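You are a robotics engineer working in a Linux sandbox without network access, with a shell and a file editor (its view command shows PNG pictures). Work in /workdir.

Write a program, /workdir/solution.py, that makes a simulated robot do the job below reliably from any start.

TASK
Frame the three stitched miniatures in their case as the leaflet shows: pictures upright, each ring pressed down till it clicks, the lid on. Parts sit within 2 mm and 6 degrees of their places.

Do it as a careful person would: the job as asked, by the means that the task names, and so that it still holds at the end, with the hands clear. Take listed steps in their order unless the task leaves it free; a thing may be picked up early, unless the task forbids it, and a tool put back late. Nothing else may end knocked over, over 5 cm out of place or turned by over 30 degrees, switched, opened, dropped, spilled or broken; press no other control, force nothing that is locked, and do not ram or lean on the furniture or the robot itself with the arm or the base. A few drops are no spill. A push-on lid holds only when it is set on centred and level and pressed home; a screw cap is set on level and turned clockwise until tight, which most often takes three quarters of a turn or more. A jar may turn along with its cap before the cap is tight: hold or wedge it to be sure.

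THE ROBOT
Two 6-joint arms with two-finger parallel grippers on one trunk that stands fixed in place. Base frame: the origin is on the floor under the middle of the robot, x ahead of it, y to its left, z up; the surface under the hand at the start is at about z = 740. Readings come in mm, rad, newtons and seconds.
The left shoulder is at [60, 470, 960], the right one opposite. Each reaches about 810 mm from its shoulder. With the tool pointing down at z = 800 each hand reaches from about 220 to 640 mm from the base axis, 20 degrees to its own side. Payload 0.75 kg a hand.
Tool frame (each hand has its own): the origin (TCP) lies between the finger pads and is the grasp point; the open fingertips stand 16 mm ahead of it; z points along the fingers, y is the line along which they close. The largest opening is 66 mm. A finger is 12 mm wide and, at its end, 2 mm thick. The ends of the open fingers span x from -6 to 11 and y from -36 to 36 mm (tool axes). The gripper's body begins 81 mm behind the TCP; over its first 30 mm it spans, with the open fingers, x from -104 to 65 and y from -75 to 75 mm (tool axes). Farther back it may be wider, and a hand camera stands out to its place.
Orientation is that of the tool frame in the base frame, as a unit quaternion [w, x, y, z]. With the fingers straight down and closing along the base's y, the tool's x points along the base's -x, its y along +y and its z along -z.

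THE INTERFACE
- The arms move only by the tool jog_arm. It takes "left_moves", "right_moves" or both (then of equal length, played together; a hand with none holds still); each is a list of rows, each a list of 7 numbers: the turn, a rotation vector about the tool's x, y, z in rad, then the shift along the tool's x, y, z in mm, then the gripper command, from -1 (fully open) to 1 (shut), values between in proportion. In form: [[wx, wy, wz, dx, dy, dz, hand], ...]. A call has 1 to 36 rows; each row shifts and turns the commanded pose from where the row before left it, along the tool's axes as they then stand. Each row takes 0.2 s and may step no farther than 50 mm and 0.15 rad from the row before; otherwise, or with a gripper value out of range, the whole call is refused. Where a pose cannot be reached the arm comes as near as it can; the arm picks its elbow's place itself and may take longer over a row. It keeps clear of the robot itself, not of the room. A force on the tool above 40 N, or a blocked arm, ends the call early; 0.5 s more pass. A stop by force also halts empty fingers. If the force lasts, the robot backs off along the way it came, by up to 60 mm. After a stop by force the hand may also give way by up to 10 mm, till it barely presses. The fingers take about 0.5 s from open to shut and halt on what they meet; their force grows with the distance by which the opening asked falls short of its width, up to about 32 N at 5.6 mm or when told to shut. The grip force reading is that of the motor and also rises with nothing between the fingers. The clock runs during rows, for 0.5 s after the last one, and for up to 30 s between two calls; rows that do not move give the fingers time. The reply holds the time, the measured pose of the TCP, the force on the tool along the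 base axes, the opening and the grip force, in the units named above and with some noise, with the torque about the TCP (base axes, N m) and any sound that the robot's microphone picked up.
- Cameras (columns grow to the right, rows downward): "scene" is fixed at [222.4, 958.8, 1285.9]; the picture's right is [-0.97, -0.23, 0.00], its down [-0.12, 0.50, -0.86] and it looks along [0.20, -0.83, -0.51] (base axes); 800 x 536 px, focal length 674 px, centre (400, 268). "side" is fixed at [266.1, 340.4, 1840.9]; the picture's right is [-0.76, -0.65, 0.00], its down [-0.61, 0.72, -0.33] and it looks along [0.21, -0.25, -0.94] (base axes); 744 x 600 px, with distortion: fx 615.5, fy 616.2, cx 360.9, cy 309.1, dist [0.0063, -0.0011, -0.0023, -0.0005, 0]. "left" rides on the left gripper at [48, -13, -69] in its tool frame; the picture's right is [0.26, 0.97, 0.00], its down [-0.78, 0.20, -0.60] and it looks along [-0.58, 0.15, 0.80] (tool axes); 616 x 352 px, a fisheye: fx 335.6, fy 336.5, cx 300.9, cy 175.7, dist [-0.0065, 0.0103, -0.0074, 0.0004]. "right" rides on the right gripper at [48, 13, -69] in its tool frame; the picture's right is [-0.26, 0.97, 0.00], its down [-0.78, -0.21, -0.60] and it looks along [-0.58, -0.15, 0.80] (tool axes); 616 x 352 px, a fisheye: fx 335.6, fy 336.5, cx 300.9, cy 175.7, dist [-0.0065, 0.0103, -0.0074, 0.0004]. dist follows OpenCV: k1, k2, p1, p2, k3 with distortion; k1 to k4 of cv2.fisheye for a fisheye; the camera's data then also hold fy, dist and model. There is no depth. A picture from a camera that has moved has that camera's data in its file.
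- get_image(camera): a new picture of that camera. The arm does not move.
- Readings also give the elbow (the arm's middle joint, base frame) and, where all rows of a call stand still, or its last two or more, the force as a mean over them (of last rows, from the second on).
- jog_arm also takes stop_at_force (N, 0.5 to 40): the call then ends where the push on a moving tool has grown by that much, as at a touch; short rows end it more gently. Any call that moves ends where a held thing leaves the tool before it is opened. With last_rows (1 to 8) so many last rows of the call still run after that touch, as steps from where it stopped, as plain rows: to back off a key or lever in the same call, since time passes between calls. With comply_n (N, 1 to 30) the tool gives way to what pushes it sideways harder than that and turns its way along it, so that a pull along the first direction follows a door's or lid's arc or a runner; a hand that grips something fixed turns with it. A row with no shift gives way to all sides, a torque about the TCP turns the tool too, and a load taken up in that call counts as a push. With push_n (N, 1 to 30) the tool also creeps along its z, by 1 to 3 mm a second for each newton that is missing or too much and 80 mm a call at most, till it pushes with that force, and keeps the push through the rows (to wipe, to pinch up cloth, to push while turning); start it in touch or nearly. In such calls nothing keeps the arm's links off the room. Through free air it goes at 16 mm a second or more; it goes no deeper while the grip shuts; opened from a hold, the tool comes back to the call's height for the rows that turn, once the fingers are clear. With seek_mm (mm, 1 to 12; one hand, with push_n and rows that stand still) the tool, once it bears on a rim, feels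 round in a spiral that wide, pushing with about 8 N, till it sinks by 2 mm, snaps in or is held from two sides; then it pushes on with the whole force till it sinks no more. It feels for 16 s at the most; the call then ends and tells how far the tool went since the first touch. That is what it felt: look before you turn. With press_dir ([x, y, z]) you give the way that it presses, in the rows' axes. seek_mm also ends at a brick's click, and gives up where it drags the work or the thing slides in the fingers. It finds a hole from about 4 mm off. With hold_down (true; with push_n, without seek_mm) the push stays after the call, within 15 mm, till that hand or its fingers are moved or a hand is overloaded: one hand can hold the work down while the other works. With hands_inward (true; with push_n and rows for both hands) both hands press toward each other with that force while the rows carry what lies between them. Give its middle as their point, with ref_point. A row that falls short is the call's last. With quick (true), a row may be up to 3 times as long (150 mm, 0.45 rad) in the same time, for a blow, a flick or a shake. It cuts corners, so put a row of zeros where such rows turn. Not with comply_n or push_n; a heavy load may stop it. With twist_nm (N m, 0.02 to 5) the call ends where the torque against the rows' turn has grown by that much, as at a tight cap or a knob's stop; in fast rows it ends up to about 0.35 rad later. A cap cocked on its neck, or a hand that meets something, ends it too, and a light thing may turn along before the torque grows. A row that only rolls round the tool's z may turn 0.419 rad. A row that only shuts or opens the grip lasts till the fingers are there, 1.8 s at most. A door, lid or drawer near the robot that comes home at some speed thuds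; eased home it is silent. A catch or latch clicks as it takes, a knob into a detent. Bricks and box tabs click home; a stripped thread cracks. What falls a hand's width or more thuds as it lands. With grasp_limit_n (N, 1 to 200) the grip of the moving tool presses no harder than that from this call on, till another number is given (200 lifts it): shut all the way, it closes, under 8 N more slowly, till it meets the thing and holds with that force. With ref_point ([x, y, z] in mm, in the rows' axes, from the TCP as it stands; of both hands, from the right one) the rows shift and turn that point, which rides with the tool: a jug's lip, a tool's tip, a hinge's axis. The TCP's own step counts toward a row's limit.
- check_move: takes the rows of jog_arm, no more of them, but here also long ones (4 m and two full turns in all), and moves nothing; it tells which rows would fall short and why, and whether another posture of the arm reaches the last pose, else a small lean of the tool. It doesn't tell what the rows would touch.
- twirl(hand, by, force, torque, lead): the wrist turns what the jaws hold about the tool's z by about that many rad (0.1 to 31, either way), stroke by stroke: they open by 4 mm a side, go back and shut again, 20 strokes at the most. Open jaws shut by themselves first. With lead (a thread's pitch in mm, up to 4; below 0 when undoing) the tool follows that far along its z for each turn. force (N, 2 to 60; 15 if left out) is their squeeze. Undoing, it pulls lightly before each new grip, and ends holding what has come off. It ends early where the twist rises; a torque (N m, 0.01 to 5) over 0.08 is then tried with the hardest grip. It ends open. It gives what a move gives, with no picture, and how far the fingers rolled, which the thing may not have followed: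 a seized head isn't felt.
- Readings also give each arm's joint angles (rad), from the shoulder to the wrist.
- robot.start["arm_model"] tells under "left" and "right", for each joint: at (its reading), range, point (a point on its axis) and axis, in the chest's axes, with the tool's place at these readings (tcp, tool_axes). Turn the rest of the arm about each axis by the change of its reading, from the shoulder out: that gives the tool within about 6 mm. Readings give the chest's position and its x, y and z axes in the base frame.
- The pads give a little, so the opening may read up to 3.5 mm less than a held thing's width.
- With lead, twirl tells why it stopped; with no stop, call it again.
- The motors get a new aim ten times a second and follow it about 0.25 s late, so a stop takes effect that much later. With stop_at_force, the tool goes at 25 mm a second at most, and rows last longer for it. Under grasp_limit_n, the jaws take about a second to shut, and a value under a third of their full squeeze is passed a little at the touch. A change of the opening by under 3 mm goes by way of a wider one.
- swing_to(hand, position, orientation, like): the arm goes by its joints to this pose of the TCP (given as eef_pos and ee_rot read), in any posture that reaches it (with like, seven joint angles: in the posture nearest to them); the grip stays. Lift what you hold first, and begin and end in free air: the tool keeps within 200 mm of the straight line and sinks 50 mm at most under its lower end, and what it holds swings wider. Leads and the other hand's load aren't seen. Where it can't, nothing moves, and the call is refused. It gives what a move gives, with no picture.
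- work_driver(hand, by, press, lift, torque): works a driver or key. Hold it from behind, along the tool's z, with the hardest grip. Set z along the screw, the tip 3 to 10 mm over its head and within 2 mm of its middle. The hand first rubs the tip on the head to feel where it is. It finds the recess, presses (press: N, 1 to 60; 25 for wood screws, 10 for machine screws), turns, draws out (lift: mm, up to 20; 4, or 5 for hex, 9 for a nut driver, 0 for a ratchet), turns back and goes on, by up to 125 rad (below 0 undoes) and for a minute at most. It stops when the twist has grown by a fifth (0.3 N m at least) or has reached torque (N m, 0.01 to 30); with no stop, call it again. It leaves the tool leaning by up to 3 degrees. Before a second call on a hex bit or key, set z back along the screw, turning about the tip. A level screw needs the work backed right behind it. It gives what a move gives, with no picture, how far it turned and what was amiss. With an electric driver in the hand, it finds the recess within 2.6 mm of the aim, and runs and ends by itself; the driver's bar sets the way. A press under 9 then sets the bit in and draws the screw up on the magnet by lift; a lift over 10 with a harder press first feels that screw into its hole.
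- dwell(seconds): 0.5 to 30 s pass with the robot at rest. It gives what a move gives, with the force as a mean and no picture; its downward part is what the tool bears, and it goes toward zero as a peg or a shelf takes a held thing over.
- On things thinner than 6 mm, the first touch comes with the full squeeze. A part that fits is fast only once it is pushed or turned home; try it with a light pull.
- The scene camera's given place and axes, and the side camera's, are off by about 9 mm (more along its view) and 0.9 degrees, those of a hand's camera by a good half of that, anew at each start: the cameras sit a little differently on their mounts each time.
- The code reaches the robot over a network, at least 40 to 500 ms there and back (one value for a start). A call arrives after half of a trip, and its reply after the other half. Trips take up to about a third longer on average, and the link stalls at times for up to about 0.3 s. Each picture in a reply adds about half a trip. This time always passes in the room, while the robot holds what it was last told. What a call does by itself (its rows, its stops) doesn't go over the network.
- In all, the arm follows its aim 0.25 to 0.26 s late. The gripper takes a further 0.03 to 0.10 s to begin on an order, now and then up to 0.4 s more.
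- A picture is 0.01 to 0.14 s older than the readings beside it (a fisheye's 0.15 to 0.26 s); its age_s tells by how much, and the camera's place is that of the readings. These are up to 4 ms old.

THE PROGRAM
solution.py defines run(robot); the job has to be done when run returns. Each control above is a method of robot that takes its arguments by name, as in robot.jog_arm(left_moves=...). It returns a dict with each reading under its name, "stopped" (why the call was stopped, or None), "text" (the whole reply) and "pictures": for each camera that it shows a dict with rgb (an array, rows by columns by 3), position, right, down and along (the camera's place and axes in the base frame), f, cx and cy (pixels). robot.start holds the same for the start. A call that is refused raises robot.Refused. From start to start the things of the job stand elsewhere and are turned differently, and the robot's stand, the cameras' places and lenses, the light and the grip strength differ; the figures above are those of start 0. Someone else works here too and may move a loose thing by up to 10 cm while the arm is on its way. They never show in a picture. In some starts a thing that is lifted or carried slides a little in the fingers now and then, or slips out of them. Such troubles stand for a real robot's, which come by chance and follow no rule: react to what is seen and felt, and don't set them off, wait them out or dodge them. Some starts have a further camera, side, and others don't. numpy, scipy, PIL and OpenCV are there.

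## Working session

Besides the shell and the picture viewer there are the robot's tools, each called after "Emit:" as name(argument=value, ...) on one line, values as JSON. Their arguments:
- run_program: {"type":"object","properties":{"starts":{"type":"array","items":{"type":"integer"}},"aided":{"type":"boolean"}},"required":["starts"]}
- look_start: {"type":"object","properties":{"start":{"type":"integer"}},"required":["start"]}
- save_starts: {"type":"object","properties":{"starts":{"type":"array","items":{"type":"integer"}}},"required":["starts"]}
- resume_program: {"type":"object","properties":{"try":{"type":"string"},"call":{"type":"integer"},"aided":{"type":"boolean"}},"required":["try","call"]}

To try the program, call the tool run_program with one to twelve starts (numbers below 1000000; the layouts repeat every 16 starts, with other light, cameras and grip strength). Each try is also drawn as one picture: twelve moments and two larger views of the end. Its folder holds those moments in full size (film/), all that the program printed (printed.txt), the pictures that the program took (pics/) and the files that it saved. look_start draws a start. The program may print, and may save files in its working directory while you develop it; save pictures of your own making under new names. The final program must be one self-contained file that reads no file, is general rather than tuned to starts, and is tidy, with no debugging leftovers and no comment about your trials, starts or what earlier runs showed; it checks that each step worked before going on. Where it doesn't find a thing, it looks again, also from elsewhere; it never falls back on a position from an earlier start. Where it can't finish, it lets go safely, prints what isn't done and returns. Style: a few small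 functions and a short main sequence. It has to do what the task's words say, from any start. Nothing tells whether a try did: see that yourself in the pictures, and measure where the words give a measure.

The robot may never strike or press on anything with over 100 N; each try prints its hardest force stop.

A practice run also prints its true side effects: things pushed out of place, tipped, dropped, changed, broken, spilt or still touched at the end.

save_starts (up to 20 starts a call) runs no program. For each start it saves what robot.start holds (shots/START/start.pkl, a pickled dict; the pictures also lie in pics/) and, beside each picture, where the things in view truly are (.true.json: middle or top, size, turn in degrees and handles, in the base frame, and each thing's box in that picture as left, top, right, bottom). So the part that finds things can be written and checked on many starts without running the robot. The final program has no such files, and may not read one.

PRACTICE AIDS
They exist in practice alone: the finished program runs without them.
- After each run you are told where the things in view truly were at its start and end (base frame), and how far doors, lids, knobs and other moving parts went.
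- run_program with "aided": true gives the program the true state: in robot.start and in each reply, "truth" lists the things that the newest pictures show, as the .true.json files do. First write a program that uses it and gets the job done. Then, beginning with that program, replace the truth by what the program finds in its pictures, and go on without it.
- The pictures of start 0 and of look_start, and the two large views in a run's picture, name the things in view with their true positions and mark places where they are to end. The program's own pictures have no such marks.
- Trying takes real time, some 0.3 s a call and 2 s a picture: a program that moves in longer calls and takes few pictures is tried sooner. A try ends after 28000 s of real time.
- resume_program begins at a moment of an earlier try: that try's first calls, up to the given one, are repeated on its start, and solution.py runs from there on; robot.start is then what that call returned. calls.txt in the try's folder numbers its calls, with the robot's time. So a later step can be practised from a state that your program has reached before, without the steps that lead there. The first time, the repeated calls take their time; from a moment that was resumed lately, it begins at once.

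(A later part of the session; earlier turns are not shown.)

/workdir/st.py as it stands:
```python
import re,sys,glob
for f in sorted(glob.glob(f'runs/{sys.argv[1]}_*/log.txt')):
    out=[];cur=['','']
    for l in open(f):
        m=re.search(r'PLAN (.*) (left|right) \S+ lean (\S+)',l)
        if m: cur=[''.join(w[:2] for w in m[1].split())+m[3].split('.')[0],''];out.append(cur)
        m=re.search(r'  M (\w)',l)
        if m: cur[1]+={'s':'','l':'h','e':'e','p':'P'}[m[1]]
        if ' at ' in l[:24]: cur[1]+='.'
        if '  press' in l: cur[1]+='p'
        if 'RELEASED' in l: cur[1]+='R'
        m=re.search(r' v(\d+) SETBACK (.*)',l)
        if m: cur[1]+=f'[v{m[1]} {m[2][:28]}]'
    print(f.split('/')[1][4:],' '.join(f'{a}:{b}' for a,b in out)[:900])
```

```bash
cd /workdir && ls && wc -l src/*.py && python3 st.py 023 | head -80
```

```text
__pycache__
ba.py
build.py
dev
ed.py
exp
exp6.py
fing.py
fric.py
geo.py
geo2.py
geo3.py
geo4.py
geo5.py
hdr.py
lg.sh
lint.py
mont.py
pics
runs
shots
solution.py
src
src_v1
src_v2
src_v3
src_v4
st.py
start0
t.py
tips.py
tplan.py
v
  262 src/a_base.py
  222 src/b_things.py
  246 src/c_arm.py
  201 src/d_find.py
   86 src/e_plan.py
  288 src/f_work.py
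   22 src/z_main.py
 1327 total
start0 ovba0:.hhheePR roba20:.hheeeePR sqba30:[v62 it is not where it should be] sqba30:.heePR po0:.hhheeePR mo20:.hheePR sa30:.heePR ovri0:. ovri0:.hhheepppPR rori30:. rori15:.heepppPR sqri30:.hepPRRRRR li0:. li15:.hheeppppppPR
start10 ovba20:.hePR roba30:.[v50 it is not where it should be] roba20:.heePR sqba5:. sqba10:.hheeeeeheeeeeheeeee[v94 it does not go in] sqba10:.heeeeeheeePR po20:.hePR mo30:..heeePR sa30:. sa10:.heePR ovri0:. ovri20:..hepPR rori20:.heppPR sqri10:.heeppPRRRRR li20:.heepppppPR
start21 ovba15:.hePR roba20:.heePR sqba10:. sqba25:[v63 it is not where it should be] sqba25:[v68 a pose was out of reach] sqba25:[v72 a pose was out of reach] sqba-20:[v76 a pose was out of reach] sqba25:[v79 a pose was out of reach] sqba-20:[v82 a pose was out of reach] sqba25:[v86 a pose was out of reach] sqba-20:[v90 a pose was out of reach] sqba-5:. sqba25:.hePR po40:.hhePRRR mo20:.hePRRR sa20:. sa25:.hePR ovri35:.. ovri10:.hepPR rori30:.heepPR sqri25:.heepPRRRRR li30:.heepppppPR
start36 ovba10:.hePR roba20:.heeeeehheeeeeheeeee[v64 it does not go in] roba20:.hhhePR sqba35:.hePR po-5:.hhhePR mo20:.hheePR sa20:. sa25:.hheePR ovri0:.. ovri10:.hhepPR rori30:.hhepPR sqri25:.heepPRRRRR li35:.heppppppppppPR
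start39 ovba20:.hheePR roba30:.heeeeehheeeeehheeeee[v72 it does not go in] roba20:.hePR sqba10:. sqba10:.hheeeeeheeeeehheeeee[v116 it does not go in] sqba10:.heeeeehheeeeehhePR po20:.heePR mo30:.hheePR sa30:. sa10:.heePR ovri20:.heepPR rori20:.hhheepPR sqri10:.hhepPRRRRR li30:.hepppppPR
start41 ovba10:.hePR roba20:.hheePR sqba-5:. sqba25:.heeePR po10:.hePR mo20:.hePR sa35:.heeeePR ovri20:.hheeppPR rori30:.hheeppPR sqri35:. sqri25:.hepPRRRRR li30:.hhheepppppppppPR
start43 ovba25:. ovba25:.heePR roba0:. roba10:.heeePR sqba0:. sqba10:.heeePR po52:. po20:.hePR mo35:[v101 it is not where it should be] mo20:. mo10:.hePR sa0:.hhePR ovri20:.hepPR rori10:.heeppPR sqri0:.hepPRRRRRR li10:.heppppppPR
start44 ovba20:.hePR roba35:...hhheePR sqba10:.. sqba10:[v67 it is not where it should be] sqba30:.heePR po20:.heePRRR po25:.heePR mo10:. mo20:.hheePR sa20:. sa15:.heePR ovri0:. ovri20:.hepPR rori40:.hheppPR sqri15:.hhepPRRRRR li25:.heepppppPR
start58 ovba20:.heeePR roba30:.heeeePR sqba5:. sqba10:.hePR po20:.hePR mo30:.heeePR sa30:.. sa10:.hhePR ovri0:. ovri20:.heepppPR rori20:.hhepPR sqri10:.hhepPRRRRR li20:.heppppppPR
start8 ovba0:.hhhePR roba35:.[v48 it is not where it should be] roba15:[v53 it is not where it should be] roba15:..heeeeeheeeeehheeePR sqba30:.hhheePR po0:.heePR mo15:.hheePR sa30:.hheePR ovri0:. ovri0:.heeppPRRR ovri0:.hhhePR rori30:. rori15:.hheeeeeppppppPR sqri30:.hheeppPRRRRR li20:. li15:.hepppppPR
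```

```bash
cd /workdir && cat src/a_base.py src/b_things.py src/c_arm.py
```

```text
"""Frames three stitched miniatures in their case and puts the lid on.

Poses are 4x4 matrices in mm. They are given in the case's frame unless named otherwise: its
origin lies on the mat under the middle of the case, x points away from the robot (the way
that is "up" in the pictures), y to the left and z up. A part's origin is the middle of its
underside. Things are located by fitting their edges in the hand cameras' pictures.
"""
from collections import namedtuple
from contextlib import suppress
from copy import copy
from functools import cache, partial
from itertools import product

import cv2
import numpy as np
from numpy.linalg import inv, norm
from scipy.ndimage import gaussian_filter1d
from scipy.optimize import least_squares, linprog
from scipy.spatial.transform import Rotation

DEG = np.pi / 180


class Setback(Exception):
    """A step did not work out, and has to be looked at afresh."""


# ---------------------------------------------------------------- geometry

def pose(*vector):
    """The pose of a shift (x, y, z) and a rotation vector."""
    matrix = np.eye(4)
    matrix[:3, 3] = vector[:3]
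    if len(vector) > 3:
        matrix[:3, :3] = cv2.Rodrigues(np.array(vector[3:], float))[0]
    return matrix


def shift(x=0, y=0, z=0):
    return pose(x, y, z)


def turn(x=0, y=0, z=0):
    return pose(0, 0, 0, x, y, z)


def vector_of(matrix):
    return np.r_[matrix[:3, 3], Rotation.from_matrix(matrix[:3, :3]).as_rotvec()]


def apply(matrix, points):
    return np.asarray(points) @ matrix[:3, :3].T + matrix[:3, 3]


def unit(v):
    return v / (norm(v, axis=-1, keepdims=True) + 1e-12)


def yaw_of(matrix):
    return np.arctan2(matrix[1, 0] - matrix[0, 1], matrix[0, 0] + matrix[1, 1])


def line(a, b, gap=2.4):
    """Points along a straight edge; like all edges, rows of a place and a direction."""
    a, b = np.array(a, float), np.array(b, float)
    count = max(2, round(norm(b - a) / gap))
    points = a + np.outer((np.arange(count) + 0.5) / count, b - a)
    return np.c_[points, np.tile(unit(b - a), (count, 1))]


def moved(at, edges):
    return np.c_[apply(at, edges[:, :3]), edges[:, 3:] @ at[:3, :3].T]


def facing(edges, eye):
    """Those edges of an outline whose outer wall is turned toward the eye."""
    return edges[(np.cross(edges[:, 3:], [0, 0, 1]) * unit(eye - edges[:, :3])).sum(1) > 0.12]


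def seen_at(edges, eye, z):
    """Where the lines of sight to the edges pass the height z."""
    points = edges[:, :3]
    return points + (eye - points) * (z - points[:, 2:]) / (eye[2] - points[:, 2:])


class Outline:
    """A superellipse with half sizes a and b; without a power, a rectangle."""

    def __init__(self, a, b, power=None, x=0, y=0):
        self.half, self.power, self.middle = np.array([a, b], float), power, np.array([x, y])

    def grown(self, by):
        return Outline(*(self.half + by), self.power, *self.middle)

    def holds(self, points):
        return norm((points[..., :2] - self.middle) / self.half, self.power or np.inf, -1) < 1

    def edges(self, z=0, count=72):
        if not self.power:
            ends = [[*self.middle + self.half * s, z] for s in ((1, 1), (-1, 1), (-1, -1), (1, -1))]
            return np.vstack([line(ends[i - 1], ends[i]) for i in range(4)])
        angles = np.arange(count) * 2 * np.pi / count
        ways = np.c_[np.cos(angles), np.sin(angles)]
        points = self.middle + self.half * ways / norm(ways, self.power, 1)[:, None]
        out = unit(np.sign(ways) * abs(ways) ** (self.power - 1) / self.half)
        return np.c_[points, 0 * angles + z, -out[:, 1], out[:, 0], 0 * angles]

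    def hollow(self, top, floor, eye):
        """The edges that show of a hollow with this outline."""
        low = self.edges(floor)
        return np.vstack([self.edges(top), low[self.grown(-1.2).holds(seen_at(low, eye, top))]])


# ---------------------------------------------------------------- pictures

def sample(image, pixels):
    flat = pixels.reshape(-1, 2).astype(np.float32)
    table = np.pad(flat, ((0, 1024 - len(flat) % 1024), (0, 0))).reshape(-1, 1024, 2)
    values = cv2.remap(image, table, None, cv2.INTER_LINEAR, borderMode=cv2.BORDER_REPLICATE)
    channels = image.shape[2:]
    return values.reshape(-1, *channels)[:len(flat)].reshape(*pixels.shape[:-1], *channels)


def opponent(rgb):
    """Brightness and two colour differences."""
    return rgb @ np.array([[1 / 3, 1 / 3, 1 / 3], [1, -1, 0], [0, 0.8, -0.8]], np.float32).T


def edge_maps(image, blur=1.3):
    """How clearly an edge passes each pixel, for 12 directions across the edge."""
    smooth = cv2.GaussianBlur(image, (0, 0), blur)
    light = cv2.GaussianBlur(image[..., 0], (0, 0), 4) + 25
    gx, gy = cv2.Sobel(smooth, -1, 1, 0) / 8, cv2.Sobel(smooth, -1, 0, 1) / 8
    xx, xy, yy = [(a * b).sum(2) / light ** 2 for a, b in ((gx, gx), (gx, gy), (gy, gy))]
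    energy, maps = xx + yy + 1e-9, []
    for angle in np.arange(12) * np.pi / 12:
        c, s = float(np.cos(angle)), float(np.sin(angle))
        share = np.square((xx * c * c + 2 * xy * c * s + yy * s * s) / energy)
        maps.append(cv2.GaussianBlur(share * share * energy / (energy + 0.02 ** 2), (0, 0), 1))
    return np.array(maps)


class View:
    """A fisheye picture, the camera's pose and the pixels that nothing hides."""

    def __init__(self, picture, camera):
        self.camera, self.dist = camera, [*picture["dist"][::-1], 1]
        self.focal = np.array([picture["f"], picture["fy"]])
        self.centre = np.array([picture["cx"], picture["cy"]])
        self.rgb = picture["rgb"].astype(np.float32)
        self.image, self.maps, self.faint, self.white = opponent(self.rgb), None, 0.03, 0
        self.clear = np.pad(np.ones(np.array(self.rgb.shape[:2]) - 6, np.float32), 3)

    @property
    def eye(self):
        return self.camera[:3, 3]

    def pixels(self, points):
        local = apply(inv(self.camera), points)
        angle = np.arctan2(norm(local[..., :2], axis=-1), local[..., 2])
        bent = angle * np.polyval(self.dist, np.minimum(angle ** 2, 1.6))
        return self.centre + self.focal * unit(local[..., :2]) * bent[..., None]

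    def rays(self, pixels):
        flat = (np.asarray(pixels) - self.centre) / self.focal
        bent = norm(flat, axis=-1, keepdims=True)
        angle = bent / np.polyval(self.dist, bent ** 2)
        local = np.concatenate([unit(flat) * np.sin(angle), np.cos(angle)], -1)
        return local @ self.camera[:3, :3].T

    def shows(self, pixels):
        return sample(self.clear, pixels) > 0.99

    def without(self, bodies):
        """This view less what the convex bodies, each given by its corners, cover."""
        rest = copy(self)
        rest.clear = self.clear.copy()
        for corners in bodies:
            hull = cv2.convexHull(np.round(self.pixels(corners)).astype(np.int32))
            cv2.fillConvexPoly(rest.clear, hull, 0)
            cv2.polylines(rest.clear, [hull], True, 0, 6)
        return rest

    def colours(self, points):
        """The logarithms of green, of red over green and of green over blue."""
        r, g, b = np.moveaxis(np.log(sample(self.rgb, self.pixels(points)) + 4), -1, 0)
        return np.stack([g, r - g, g - b], -1) - self.white

    def trace(self, model, at):
        """The model's edges in sight: points, pixels, normals and the length each stands for."""
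        edges = model(apply(inv(at), self.eye))
        points = apply(at, edges[:, :3])
        pixels = self.pixels(points)
        along = unit(self.pixels(apply(at, edges[:, :3] + 0.2 * edges[:, 3:])) - pixels)
        length = np.minimum(norm(pixels - np.roll(pixels, 1, 0), axis=1), 4) / 4
        keep = self.shows(pixels)
        return points[keep], pixels[keep], (along[:, ::-1] * [-1, 1])[keep], length[keep]

    def match(self, pixels, normals, doubt):
        """How far along each normal the likeliest edge lies, and how sure that is."""
        steps = np.arange(-np.ceil(2.5 * doubt) - 2, np.ceil(2.5 * doubt) + 2.1, 0.5)
        across = pixels[:, None] + steps[:, None] * normals[:, None]
        side = (normals[:, ::-1] * [1, -1])[:, None]
        profile = sum(sample(self.image, across + k * side) for k in (-1.5, 0, 1.5)) / 3
        slope = norm(gaussian_filter1d(profile, 1.4, axis=1, order=1), axis=2)
        slope = 2 * slope / (profile[..., 0].mean(1, keepdims=True) + 25)
        a, b, c = slope[:, :-2], slope[:, 1:-1], slope[:, 2:]
        peak = (b > a) & (b >= c) & self.shows(across[:, 1:-1])
        offset = steps[1:-1] + peak * 0.25 * (a - c) / np.minimum(a - 2 * b + c, -1e-9)
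        weight = (peak * b ** 2 / (b ** 2 + self.faint ** 2)) ** 2
        weight = weight * np.exp(-0.5 * (offset / doubt) ** 2)
        best = np.arange(len(pixels)), weight.argmax(1)
        return offset[best], weight[best] ** 2 / (weight.sum(1) + 1e-6)

    def slide(self, model, at, reach):
        """The best match, and its pose, up to reach pixels across the line of sight."""
        points, pixels, normals, length = self.trace(model, at)
        if length.sum() < 10:
            return 0, at
        if self.maps is None:
            self.maps = edge_maps(self.image)
        some = np.diff(np.floor(np.cumsum(length) * min(1, 250 / length.sum())), prepend=0) > 0
        way = np.round(np.arctan2(*normals[some].T[::-1]) / np.pi * 12).astype(int) % 12
        moves = np.mgrid[-reach:reach + 1:2, -reach:reach + 1:2].reshape(2, -1).T
        spots = np.round(pixels[some]).astype(int) + moves[:, None]
        x, y = np.moveaxis(np.clip(spots, 0, np.array(self.clear.shape[::-1]) - 1), -1, 0)
        scores = np.where(self.clear[y, x] > 0, self.maps[way, y, x], 0.2).mean(1)
        before, after = self.rays([pixels.mean(0), pixels.mean(0) + moves[scores.argmax()]])
        return scores.max(), pose(*(after - before) * norm(points.mean(0) - self.eye)) @ at

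    def find(self, model, guesses, leeway, reach, tries=3):
        """The best fit that starts from one of the most promising guesses."""
        starts = sorted(((*self.slide(model, at, reach), at) for at in guesses), key=lambda s: -s[0])
        fits = [Fit(self, model, at, leeway, start) for _, start, at in starts[:tries]]
        return max(fits, key=lambda fit: fit.score)


class Fit:
    """The pose, near a guess, at which a model's edges lie on those in a view.

    leeway is the guess's likely error, in its own axes: shifts in mm, then turns in degrees.
    score is the share of the edges in sight that was found, less a little for straying.
    """

    def __init__(self, view, model, guess, leeway, start):
        self.pose = start
        prior = np.diag(1 / (np.array(leeway) * [1, 1, 1, DEG, DEG, DEG]) ** 2)
        for doubt in (4, 3, 2.5, 2, 1.5, 1, 1, 1):
            points, pixels, normals, length = view.trace(model, self.pose)
            offset, sure = view.match(pixels, normals, doubt)
            moved = view.pixels(points + 0.1 * self.pose[:3, :3].T[:, None])
            slopes = 10 * ((moved - pixels) * normals).sum(2).T
            slopes = np.c_[slopes, np.cross(apply(inv(self.pose), points), slopes)]
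            weighted = slopes.T * sure * length * 2 / doubt ** 2
            self.firmness = weighted @ slopes + prior
            pull = weighted @ offset - prior @ vector_of(inv(guess) @ self.pose)
            self.pose = self.pose @ pose(*np.linalg.solve(self.firmness, pull))
        self.length = length.sum()
        stray = vector_of(inv(guess) @ self.pose)
        self.score = sure @ length / (self.length + 3) - 0.004 * stray @ prior @ stray


# ---------------------------------------------------------------- the things

TABLE, BASE_TOP, POCKET_FLOOR, VELVET_TOP = -9, 11, 15, 19
FRAME_HEIGHT, FRAME_WALL, BACK_FLOOR = 7.95, 4.75, 5
BOARD, MAT = Outline(165, 390, x=40), Outline(160.7, 384.6, x=40)
BASE, VELVET = Outline(44.5, 110.5), Outline(38, 103.85)
TABS = [Outline(54, 10, y=77.5), Outline(54, 10, y=-77.5), Outline(10, 120)]
LEAFLET = Outline(100, 225, x=325)
SHAPES = {"oval": (29, 24, 2), "round": (27, 27, 2), "square": (25, 25, 4.4)}
POCKETS = {shape: Outline(*SHAPES[shape], y=y).grown(0.65) for shape, y in zip(SHAPES, (68, 0, -68))}

FLOWERS = [(7.4, 12.7), (9, 8.7), (10.15, 4.3), (10.5, -0.3), (4.5, -3.7), (6.7, -8.3), (5.25, -12)]
STARS = [(13.5, -2.1), (8.65, -10.9), (2.2, -4.3), (-3.4, -13), (-11.1, -6.4), (-15.3, 2.4),
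         (7.7, 14.3), (-5.4, 15.4)]
MOTIFS = {
    "posy": [Outline(1.9, 1.9, 2, *at).edges(0, 8) for at in FLOWERS],
    "moon": [Outline(1.15, 1.15, 2, *at).edges(0, 6) for at in STARS]
    + [Outline(10.5, bulge, 2, y=0.5).edges(0, 40)[3:18] for bulge in (11.4, 4.55)],
    "sampler": [line([size * a, 0, 0], [0, size * b, 0], size / 4)
                for size, a, b in product((6.05, 9.1, 16.15), (-1, 1), (-1, 1))],
}


def case_edges(eye):
    foot, step = facing(BASE.edges(0), eye), BASE.edges(BASE_TOP)
    return np.vstack([
        foot[~np.any([tab.grown(4).holds(foot) for tab in TABS], 0)],
        step[~VELVET.grown(1).holds(seen_at(step, eye, VELVET_TOP))],
        facing(VELVET.edges(BASE_TOP), eye), VELVET.edges(VELVET_TOP),
        *[pocket.hollow(VELVET_TOP, POCKET_FLOOR, eye) for pocket in POCKETS.values()]])


def filled_case_edges(parts, eye):
    """The edges of the case that the parts in it leave in sight, and the rims of the rings."""
    edges = case_edges(eye)
    for part in parts:
        for z in (VELVET_TOP, part.pose[2, 3] + part.height):
            edges = edges[~part.outline.grown(2).holds(apply(inv(part.pose), seen_at(edges, eye, z)))]
    rings = [part for part in parts if part.kind == "ring"]
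    return np.vstack([edges] + [moved(ring.pose, ring.outline.edges(ring.height)) for ring in rings])


def board_edges(parts, eye):
    return np.vstack([filled_case_edges(parts, eye), MAT.edges(0)[::2]])


class Part:
    """A thing to put in. It sinks by depth into its home and fits there in so many ways.

    pinch is the height at which the fingertips take it, and pose is where it was seen last.
    """
    least_score = 0.45      # for a fit to be believed

    def __init__(self, name, outline, height, home, depth, ways, pinch):
        self.name, self.outline, self.handle, self.height = name, outline, outline, height
        self.home, self.depth, self.ways, self.pinch = home, depth, ways, pinch
        self.pose, self.base, self.window, self.grips_tried = None, None, 0, []
        self.done, self.has_to_click = False, False

    def bodies(self):
        """Convex bodies, by their corners, that cover what it hides."""
        rim = self.outline.edges(0)[:, :3]
        for piece in np.array_split(np.arange(len(rim)), 24):
            points = rim[np.r_[piece[0] - 1, piece]]
            points = np.vstack([points, points * [*self.window / self.outline.half, 1]])
            yield apply(self.pose, np.vstack([points, points + [0, 0, self.height]]))

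    def surface(self, points):
        """The height of its top over points in its own frame."""
        return np.where(self.outline.holds(points), self.height, -np.inf)
< truncated lines 333-443 >
...), self.handle.edges(48.5, 24)])

    def surface(self, points):
        return np.where(self.handle.grown(20).holds(points), 49, super().surface(points) + 3)


def kit():
    """The parts, in the order of the leaflet."""
    backs = [Frame(shape) for shape in SHAPES]
    miniatures = [Miniature("oval", "posy", 1), Miniature("round", "moon", 1), Miniature("square", "sampler", 4)]
    rings = [Ring(shape) for shape in SHAPES]
    for back, miniature, ring in zip(backs, miniatures, rings):
        miniature.base, ring.base = back, miniature
    return [*backs, *miniatures, *rings, Lid()]


def ground(points, parts=()):
    """The height of whatever lies highest at each point."""
    z = np.full(points.shape[:-1], TABLE)
    for outlines, top in (([BOARD], 0), (TABS, 5), ([BASE], BASE_TOP), ([VELVET], VELVET_TOP),
                          (POCKETS.values(), POCKET_FLOOR)):
        z[np.any([outline.holds(points) for outline in outlines], 0)] = top
    z = np.where(LEAFLET.holds(points), TABLE + 1.75 * (points[..., 0] - 225), z)
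    for part in parts:
        local = (points[..., :2] - part.pose[:2, 3]) @ turn(z=yaw_of(part.pose))[:2, :2]
        z = np.maximum(z, part.surface(local) + local @ part.pose[2, :2] + part.pose[2, 3])
    return z


def resting_poses(part, spot, others):
    """The ways in which a part can lie near a spot: flat, or tipped over an edge."""
    poses = []
    for nudge in ((0, 0), (7, 0), (-7, 0), (0, 7), (0, -7)):
        points = part.underside()
        heights = ground(points + [*np.add(spot[:2], nudge), 0], others)
        a, b, z = linprog([0, 0, 1], -points - [0, 0, 1], -heights, bounds=(None, None)).x
        at = pose(*spot[:2], z, np.arctan(b), -np.arctan(a), 0)
        if all(norm((at[2] - other[2]) * [25, 25, 0, 1]) > 2 for other in poses):
            poses.append(at)
    return poses


# ---------------------------------------------------------------- the arms

UPPER_ARM, FOREARM, HAND = (59.6, 0, 300), 300, 199.7
TIP = shift(3.9, 0, 16.35)                  # between the fingertips, in the tool's frame
JOINT_LOW = np.array([-1.6, -1.0, 0.45, -1.6, 0.2, -3.0])
JOINT_HIGH = np.array([1.6, 1.215, 2.75, 1.6, 2.05, 3.0])
SAG = np.array([-0.5, -21, -5, 0, -2.5, -1]) / 1000       # what an aim has to lead a joint by,
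FRICTION = np.array([2.5, 15, 3.5, 2.5, 1.5, 2.5]) / 1000   # and further by this along its motion
RUN_UP = np.array([5, -12, -15, -14, 15, 10]) / 1000
TRAVEL_HEIGHT = 85


def forward(q):
    """The tool's pose in the shoulder's frame."""
    return (turn(z=q[0]) @ turn(y=q[1]) @ pose(*UPPER_ARM, 0, q[2], 0) @ pose(0, 0, FOREARM, 0, 0, q[3])
            @ turn(y=q[4]) @ pose(0, 0, HAND, 0, 0, q[5]))


def inverse(tool):
    """The joint angles for one or many poses of the tool in the shoulder's frame."""
    x, y, z = (tool[..., :3, 3] - HAND * tool[..., :3, 2]).T
    upper, crook = norm(UPPER_ARM), np.arctan2(UPPER_ARM[0], UPPER_ARM[2])
    bend = np.arccos(np.clip((x * x + y * y + z * z - upper ** 2 - FOREARM ** 2) / (2 * upper * FOREARM), -1, 1))
    waist = np.arctan2(y, x)
    pitch = np.arctan2(np.hypot(x, y), z) - np.arctan2(np.sin(bend), upper / FOREARM + np.cos(bend))
    m = Rotation.from_euler("ZY", np.stack([waist, pitch + bend], -1)).inv().as_matrix() @ tool[..., :3, :3]
    return np.stack([waist, pitch - crook, bend + crook, np.arctan2(m[..., 1, 2], m[..., 0, 2]),
                     np.arccos(np.clip(m[..., 2, 2], -1, 1)), np.arctan2(m[..., 2, 1], -m[..., 2, 0])], -1)


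def pointing(heading, lean):
    """The tool's turn with the fingers down, leaning toward a heading."""
    return turn(z=heading) @ turn(y=np.pi - lean)


def finger_bodies(width):
    """Convex bodies that cover the fingers, in the tool's frame."""
    blade = [[8.8, 0, 16.4], [-1, 0, 16.4], [8.8, 2.2, 16.4], [20.4, 5.1, -41.5], [20.4, 27.4, -41.5],
             [-29, 7.8, -61], [1, 34, -61]]
    root = [[x, y, z] for y in (5.5, 31) for x, z in ((19, -37), (28, -46), (32, -53), (32, -63), (-29, -63))]
    shares = np.linspace(0, 1, 5)[:, None, None, None]
    for body, side in product((blade, root), (-1, 1)):
        corners = (np.array(body) + [0, width / 2, 0]) * [1, side, 1]
        yield (corners[:, None] * shares + corners * (1 - shares)).reshape(-1, 3)


def finger_edges(width, eye):
    """The fingers' silhouette, in the tool's frame."""
    edges = []
    for side in (-1, 1):
        near, far, back, near_root, back_root, far_root = (np.array([
            [8.8, 0, 16.35], [-1, 0, 16.35], [8.8, 2.2, 16.35],
            [20.4, 5.1, -41.5], [20.4, 27.4, -41.5], [-22, 5.8, -41.5]]) + [0, width / 2, 0]) * [1, side, 1]
        edges.append(line(back, 0.3 * back + 0.7 * back_root, 1.7))
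        if width / 2 - side * eye[1] > 10:
            edges += [line(near, far, 1)[1:-1], line(far, far_root, 1.5)]
        elif width / 2 - side * eye[1] < -3:
            edges.append(line(near, near_root))
    return np.vstack(edges)


class Arm:
    """One arm and its camera. It learns from the case where its joints truly stand."""

    def __init__(self, robot, side):
        self.robot, self.side, self.sign = robot, side, 1 if side == "left" else -1
        self.shoulder = shift(60, 470 * self.sign, 960)
        self.stated_mount = (shift(48.1, -12.6 * self.sign, -69.1)
                             @ turn(z=np.pi / 2 - 0.2595 * self.sign) @ turn(x=-0.6387))
        self.mount, self.mount_gaps = self.stated_mount, []
        self.errors, self.sightings, self.snaps = np.zeros(15), [], 0
        self.errors[:3] = self.shoulder[:3, 3] - [500, 0, 740 - TABLE]
        self.take_readings(robot.start)
        self.aim, self.opening, self.lead = self.read, 66, np.zeros(6)
        self.course, self.trim, self.mat_colour = inverse(self.read), np.zeros(6), 0

    def take_readings(self, reply):
        w, x, y, z = reply[self.side + "_ee_rot"]
        tool = pose(*reply[self.side + "_eef_pos"], *Rotation.from_quat([x, y, z, w]).as_rotvec())
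        self.read, self.width = inv(self.shoulder) @ tool, reply[self.side + "_width"]
        self.force, self.angles = reply[self.side + "_force"], reply[self.side + "_joint angles"]
        self.snaps += "snap" in reply["text"] or "click" in reply["text"]

    @staticmethod
    def true_pose(q, errors):
        """errors: the shoulder's place, the joints' offsets and the hand's skew."""
        return pose(*errors[:3]) @ forward(q + errors[3:9]) @ pose(*errors[9:])

    @property
    def tool(self):
        return self.true_pose(inverse(self.read), self.errors)

    def joints_for(self, tool):
        return inverse(pose(*-self.errors[:3]) @ tool @ inv(pose(*self.errors[9:]))) - self.errors[3:9]

    def strain(self, tool, bend=0):
        """Zero for an easy pose; it rises toward the joints' limits, and as the elbow falls short of a bend."""
        q = self.joints_for(tool)
        room = (np.minimum(q - JOINT_LOW, JOINT_HIGH - q) / [1, 0.14, 0.14, 0.5, 0.3, 0.4]).min(-1)
        stretch = np.maximum(bend - q[..., 2], 0) / 0.3
        return np.where(room > 0.2, np.maximum(1 - room, 0) ** 2 + stretch ** 2, np.inf)

    def bearing(self, spot):
        """The heading and the distance from the shoulder to a spot."""
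        x, y = np.asarray(spot)[:2] - self.errors[:2]
        return np.arctan2(y, x), np.hypot(x, y)

    def send(self, aims):
        """Aims the joints at each of these angles in turn."""
        rows = []
        for q in aims:
            aim = forward(np.clip(q, JOINT_LOW, JOINT_HIGH))
            step = vector_of(inv(self.aim) @ aim)
            for left in range(int(max(norm(step[:3]) / 49, norm(step[3:]) / 0.148)) + 1, 0, -1):
                step = vector_of(inv(self.aim) @ aim) / left
                way, swing = step[:3].round(1).tolist(), step[3:].round(4).tolist()
                rows.append([*swing, *way, float(1 - self.opening / 33)])
                self.aim = self.aim @ pose(*way, *swing)
        for first in range(0, len(rows), 36):
            if trouble := self.jog(rows[first:first + 36]):
                self.aim = self.read
                raise Setback(trouble)

    def jog(self, rows):
        """Plays the rows. Returns what went wrong, if anything."""
        try:
            reply = self.robot.jog_arm(**{self.side + "_moves": rows})
        except self.robot.Refused as refusal:
            return f"a move was refused: {refusal}"
        self.take_readings(reply)
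        dbg.reply(self, reply)  #DBG
        return reply["stopped"] or "out of reach" in reply["text"] and "a pose was out of reach"

    def anchor(self):
        """Gives the robot the aim outright, since rows only tell steps and a stop may shift it."""
        aim = self.shoulder @ self.aim
        with suppress(self.robot.Refused):
            self.take_readings(self.robot.swing_to(
                hand=self.side, position=aim[:3, 3].tolist(), like=list(self.angles),
                orientation=np.roll(Rotation.from_matrix(aim[:3, :3]).as_quat(), 1).tolist()))
            dbg.log("anchored", (inverse(self.aim) - inverse(self.read)) * 1000)  #DBG

    def follow(self, path, start=None):
        """Goes through these joint angles, leading each joint by its sag and friction."""
        aims, self.course = [], inverse(self.read) if start is None else start
        for q in path:
            self.lead = np.clip(self.lead + (q - self.course) / 0.003, -1, 1)
            aims.append(q + SAG + self.trim + FRICTION * self.lead)
            self.course = q
        self.send(aims + aims[-1:])

    def nudge(self, held, ways):
        """Takes what it holds through small moves (x, y, z, yaw), sparing the sticky elbow."""
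        q, free = inverse(self.read), np.eye(6)[[0, 1, 3, 4, 5]] / 1000
        start, ends = self.tool @ held, [self.true_pose(q + step, self.errors) @ held for step in free]
        slopes = np.array([[*(end - start)[:3, 3], *vector_of(end @ inv(start))[3:] * [25, 25, 50]] for end in ends])
        steps = np.linalg.solve(slopes @ slopes.T + 0.01 ** 2 * np.eye(5), slopes[:, [0, 1, 2, 5]]).T @ free
        self.follow(self.course + np.array(ways) * [1, 1, 1, 50] @ steps, self.course)

    def between(self, start, end, pace):
        """Joint angles along a straight line, pace mm apart, with the wrist rolling evenly."""
        first, last = self.joints_for(start), self.joints_for(end)
        swing = Rotation.align_vectors([end[:3, 2]], [start[:3, 2]])[0].as_rotvec()
        way = end[:3, 3] - start[:3, 3]
        count = int(max(norm(way) / pace, abs(last - first).max() / 0.13)) + 1
        for share in np.arange(1, count + 1) / count:
            q = self.joints_for(pose(*share * way) @ start @ turn(*share * swing @ start[:3, :3]))
            yield np.r_[q[:5], first[5] + share * (last[5] - first[5])]

    def move(self, *targets, pace=30):
        self.follow([q for ends in zip((self.tool, *targets), targets) for q in self.between(*ends, pace)])

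    def travel(self, target, height=TRAVEL_HEIGHT):
        """Goes up, across and down, with the fingertips at least at this height in between."""
        ends = [shift(z=max(0, height - (at @ TIP)[2, 3])) @ at for at in (self.tool, target)]
        self.move(*ends, target)

    def settle(self, target, close_enough):
        """Comes to the target from the same side again and again, till it stops close enough.

        The wrist keeps the fingers from swinging sideways, where they would meet a part.
        """
        goal = self.joints_for(target)
        start = forward(goal + RUN_UP)
        sideways = (inv(forward(goal) @ TIP) @ start @ TIP)[1, 3] / (HAND + TIP[2, 3])
        run_up = inverse(start @ shift(z=-HAND) @ turn(x=sideways) @ shift(z=HAND)) - goal
        for count in range(8):
            self.follow([goal + share * run_up for share in (0.5, 1, 1, 0.5, 0)])
            self.trim = np.clip(self.trim + (goal - inverse(self.read)) / (count + 1.5), -0.02, 0.02)
            if close_enough():
                break
        dbg.log("  settle", count + 1, (self.tool - target)[:3, 3], self.trim * 1000)  #DBG

    def park(self):
        home = shift(*self.errors[:2] + [250, 0], 200) @ pointing(0, 0)
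        if norm(self.tool[:3, 3] - home[:3, 3]) > 40:
            self.travel(home)

    def grip(self, opening):
        self.opening = min(opening, 66)
        self.send([inverse(self.aim)] * 3)

    def picture(self):
        """A new picture. Its camera's place tells the tool's pose more finely than the readings do."""
        picture = self.robot.get_image(camera=self.side)["pictures"][self.side]
        axes = Rotation.from_matrix(np.c_[picture["right"], picture["down"], picture["along"]])
        tool = inv(self.shoulder) @ pose(*picture["position"], *axes.as_rotvec()) @ inv(self.stated_mount)
        self.mount_gaps.append(vector_of(inv(tool) @ self.read))
        self.read = tool @ pose(*np.median(self.mount_gaps, 0))
        dbg.log("   gap", self.side, self.mount_gaps[-1] * [1, 1, 1, 1e3, 1e3, 1e3], self.snaps)  #DBG
        return picture

    def look(self):
        view = View(self.picture(), self.tool @ self.mount)
        view.white = self.mat_colour
        view = view.without(apply(self.tool, body) for body in finger_bodies(self.width))
        dbg.view(self, view)  #DBG
        return view

    def learn_mount(self):
        """Finds how the camera sits on the hand, from the fingers at several openings."""
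        fits = []
        for opening in (38, 47, 56, 66):
            self.grip(opening)
            view = View(self.picture(), self.stated_mount)
            view.faint = 0.12
            guesses = [shift(*by) for by in product(range(-12, 13, 3), repeat=3)] + [fit.pose for fit in fits]
            fits.append(view.find(partial(finger_edges, self.width), guesses, (6, 6, 6, 0.4, 0.4, 0.4), 4, 8))
            dbg.log("fingers", self.side, fits[-1].score, fits[-1].pose)  #DBG
        self.mount = inv(pose(*np.median([vector_of(fit.pose) for fit in fits], 0))) @ self.stated_mount

    def learn_joints(self, view, fit):
        """Adds a sighting of the case, and fits the arm's errors to all of them."""
        seen = inv(fit.pose) @ view.camera @ inv(self.mount)
        doubt = inv(fit.firmness) + np.diag([0.3] * 3 + [0.1 * DEG] * 3) ** 2
        self.sightings.append((inverse(self.read), inv(seen), np.linalg.cholesky(inv(doubt)).T))
        spread = [300, 300, 5, 0.3, 0.03, 0.03, 0.04, 0.04, 0.06, 1, 1, 1, 0.007, 0.007, 0.007]

        def misses(errors):
            return np.concatenate([errors * (np.arange(15) > 2) / spread] + [
                weight @ vector_of(self.true_pose(q, errors) @ back) for q, back, weight in self.sightings])
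        self.errors = least_squares(misses, self.errors, x_scale=spread,
                                    loss="soft_l1" if len(self.sightings) > 3 else "linear").x
        dbg.log("learn", self.side, fit.score, fit.pose, self.errors * np.r_[1, 1, 1, [1000] * 6, 1, 1, 1, [1000] * 3])  #DBG
```

```bash
cd /workdir && sed -n 68,185p src/b_things.py
```

```text
    def surface(self, points):
        """The height of its top over points in its own frame."""
        return np.where(self.outline.holds(points), self.height, -np.inf)

    def colour_fits(self, view, at):
        return np.median(view.colours(apply(at, self.outline.grown(-3).edges(self.height)[:, :3])) @ [0, 1, -1]) < 0.45

    def underside(self, margin=0):
        sizes = np.linspace(1, max(0.1, np.min(self.window / self.outline.half)), 4)
        return np.vstack([self.outline.grown(margin).edges(0, 36)[:, :3] * size for size in sizes])

    def highest(self, at):
        """The height of the highest point of its underside, in a pose."""
        return apply(at, self.outline.edges(0)[:, :3])[:, 2].max()

    def upper_edges(self, eye):
        """The edges that still show when it has sunk into its home."""
        edges = self.edges(eye)
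        return edges[edges[:, 2] > 0]

    def yaws(self):
        """Turns about the vertical that cover all the ways in which it can look."""
        return np.arange(0, 2 * np.pi / self.ways, 4 / self.outline.half.max())

    def nearest_home(self):
        """Its home, in that one of its ways which is nearest to how it is turned now."""
        step = 2 * np.pi / self.ways
        return self.home @ turn(z=round(yaw_of(self.pose) / step) * step)

    def offset(self):
        """How what goes on it has to follow it; never all the way round, lest small turns add up."""
        yaw = 0.5 * yaw_of(inv(self.nearest_home()) @ self.pose) if self.kind == "back" else 0
        return shift(*self.pose[:3, 3]) @ turn(z=yaw) @ inv(self.home)


class Frame(Part):
    """A frame's wooden back."""
    kind, floor = "back", BACK_FLOOR

    def __init__(self, shape, level=POCKET_FLOOR, depth=VELVET_TOP - POCKET_FLOOR, pinch=3.7):
        home, ways = shift(*POCKETS[shape].middle, level), {"oval": 2, "round": 720, "square": 4}[shape]
        super().__init__(f"{shape} {self.kind}", Outline(*SHAPES[shape]), FRAME_HEIGHT, home, depth, ways, pinch)
        self.inner = self.outline.grown(-FRAME_WALL)

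    def edges(self, eye):
        return np.vstack([self.outline.edges(self.height), facing(self.outline.edges(0), eye),
                          self.inner.hollow(self.height, self.floor, eye)])

    def colour_fits(self, view, at):
        rim = np.median(view.colours(apply(at, self.inner.grown(2.3).edges(self.height)[:, :3])), 0)
        walls = np.vstack([facing(self.outline.edges(4), apply(inv(at), view.eye)),
                           facing(self.inner.edges(6) * [1, 1, 1, -1, -1, -1], apply(inv(at), view.eye))])
        wall = np.median(view.colours(apply(at, walls[:, :3])), 0) if len(walls) else rim
        self.col = np.r_[rim, wall] * 10  #DBG
        return rim[1] - rim[2] < 0.45 and (max(rim[2], wall[2] - 0.1) > 0.45) == (self.kind == "ring")

    def surface(self, points):
        return np.where(self.inner.holds(points), self.floor or -np.inf, super().surface(points))


class Ring(Frame):
    """A frame's brass ring: like the back, but without a floor."""
    kind, floor = "ring", 0

    def __init__(self, shape):
        super().__init__(shape, POCKET_FLOOR + FRAME_HEIGHT, 9, 2.5)
        self.window, self.has_to_click, self.motif = self.inner.half, True, np.zeros((0, 6))

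    def edges(self, eye):
        return super().edges(eye) if self.has_to_click else self.upper_edges(eye)

    def upper_edges(self, eye):
        near = facing(np.vstack([self.inner.edges(self.height), self.outline.edges(0)]), eye)
        return np.vstack([self.outline.edges(self.height), near, self.motif])

    def join(self):
        """Once it has clicked, it is one thing with its miniature and its back."""
        miniature, self.base, self.has_to_click = self.base, None, False
        self.pose = self.pose @ turn(z=yaw_of(inv(self.pose) @ miniature.pose))
        self.motif = moved(inv(self.home) @ miniature.home, miniature.motif)
        self.ways, self.depth = miniature.ways, miniature.base.depth


class Miniature(Part):
    kind = "miniature"

    def __init__(self, shape, name, ways):
        home = shift(*POCKETS[shape].middle, POCKET_FLOOR + BACK_FLOOR)
        super().__init__(name, Outline(*SHAPES[shape]).grown(-5), 13, home, 3, ways, 5.5)
        self.motif = moved(shift(z=13.2), np.vstack(MOTIFS[name]))

    def edges(self, eye):
        """The stitching and the silhouette, which runs over the rounded shoulder or the foot."""
        foot, wide, high = self.outline.edges(0), 2.3, 2.7
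        out, up = np.cross(foot[:, 3:], [0, 0, 1]), np.array([0, 0, 1])
        core = foot[:, :3] - wide * out + (self.height - high) * up
        u, v = ((eye - core) * out).sum(1, keepdims=True) / wide, (eye - core)[:, 2:] / high
        angle = np.arctan2(-u, v) - 1 / np.hypot(u, v)
        shoulder = core + wide * np.cos(angle) * out + high * np.sin(angle) * up
        return np.vstack([np.c_[np.where(angle > 0, shoulder, foot[:, :3]), foot[:, 3:]], self.motif])


class Lid(Part):
    """The glazed lid. Its wooden edges show only faintly against the table."""
    kind, least_score = "lid", 0.32

    def __init__(self):
        super().__init__("lid", BASE, 28.5, shift(z=BASE_TOP), VELVET_TOP - BASE_TOP, 2, 35)
        self.handle, self.inner = Outline(7.7, 7.7, 2), BASE.grown(-5.75)
        self.window = self.inner.half

    def edges(self, eye):
        return np.vstack([BASE.edges(self.height), facing(BASE.edges(0), eye),
                          self.inner.hollow(self.height, 0, eye), self.handle.edges(48.5, 24)])

    def surface(self, points):
        return np.where(self.handle.grown(20).holds(points), 49, super().surface(points) + 3)
```

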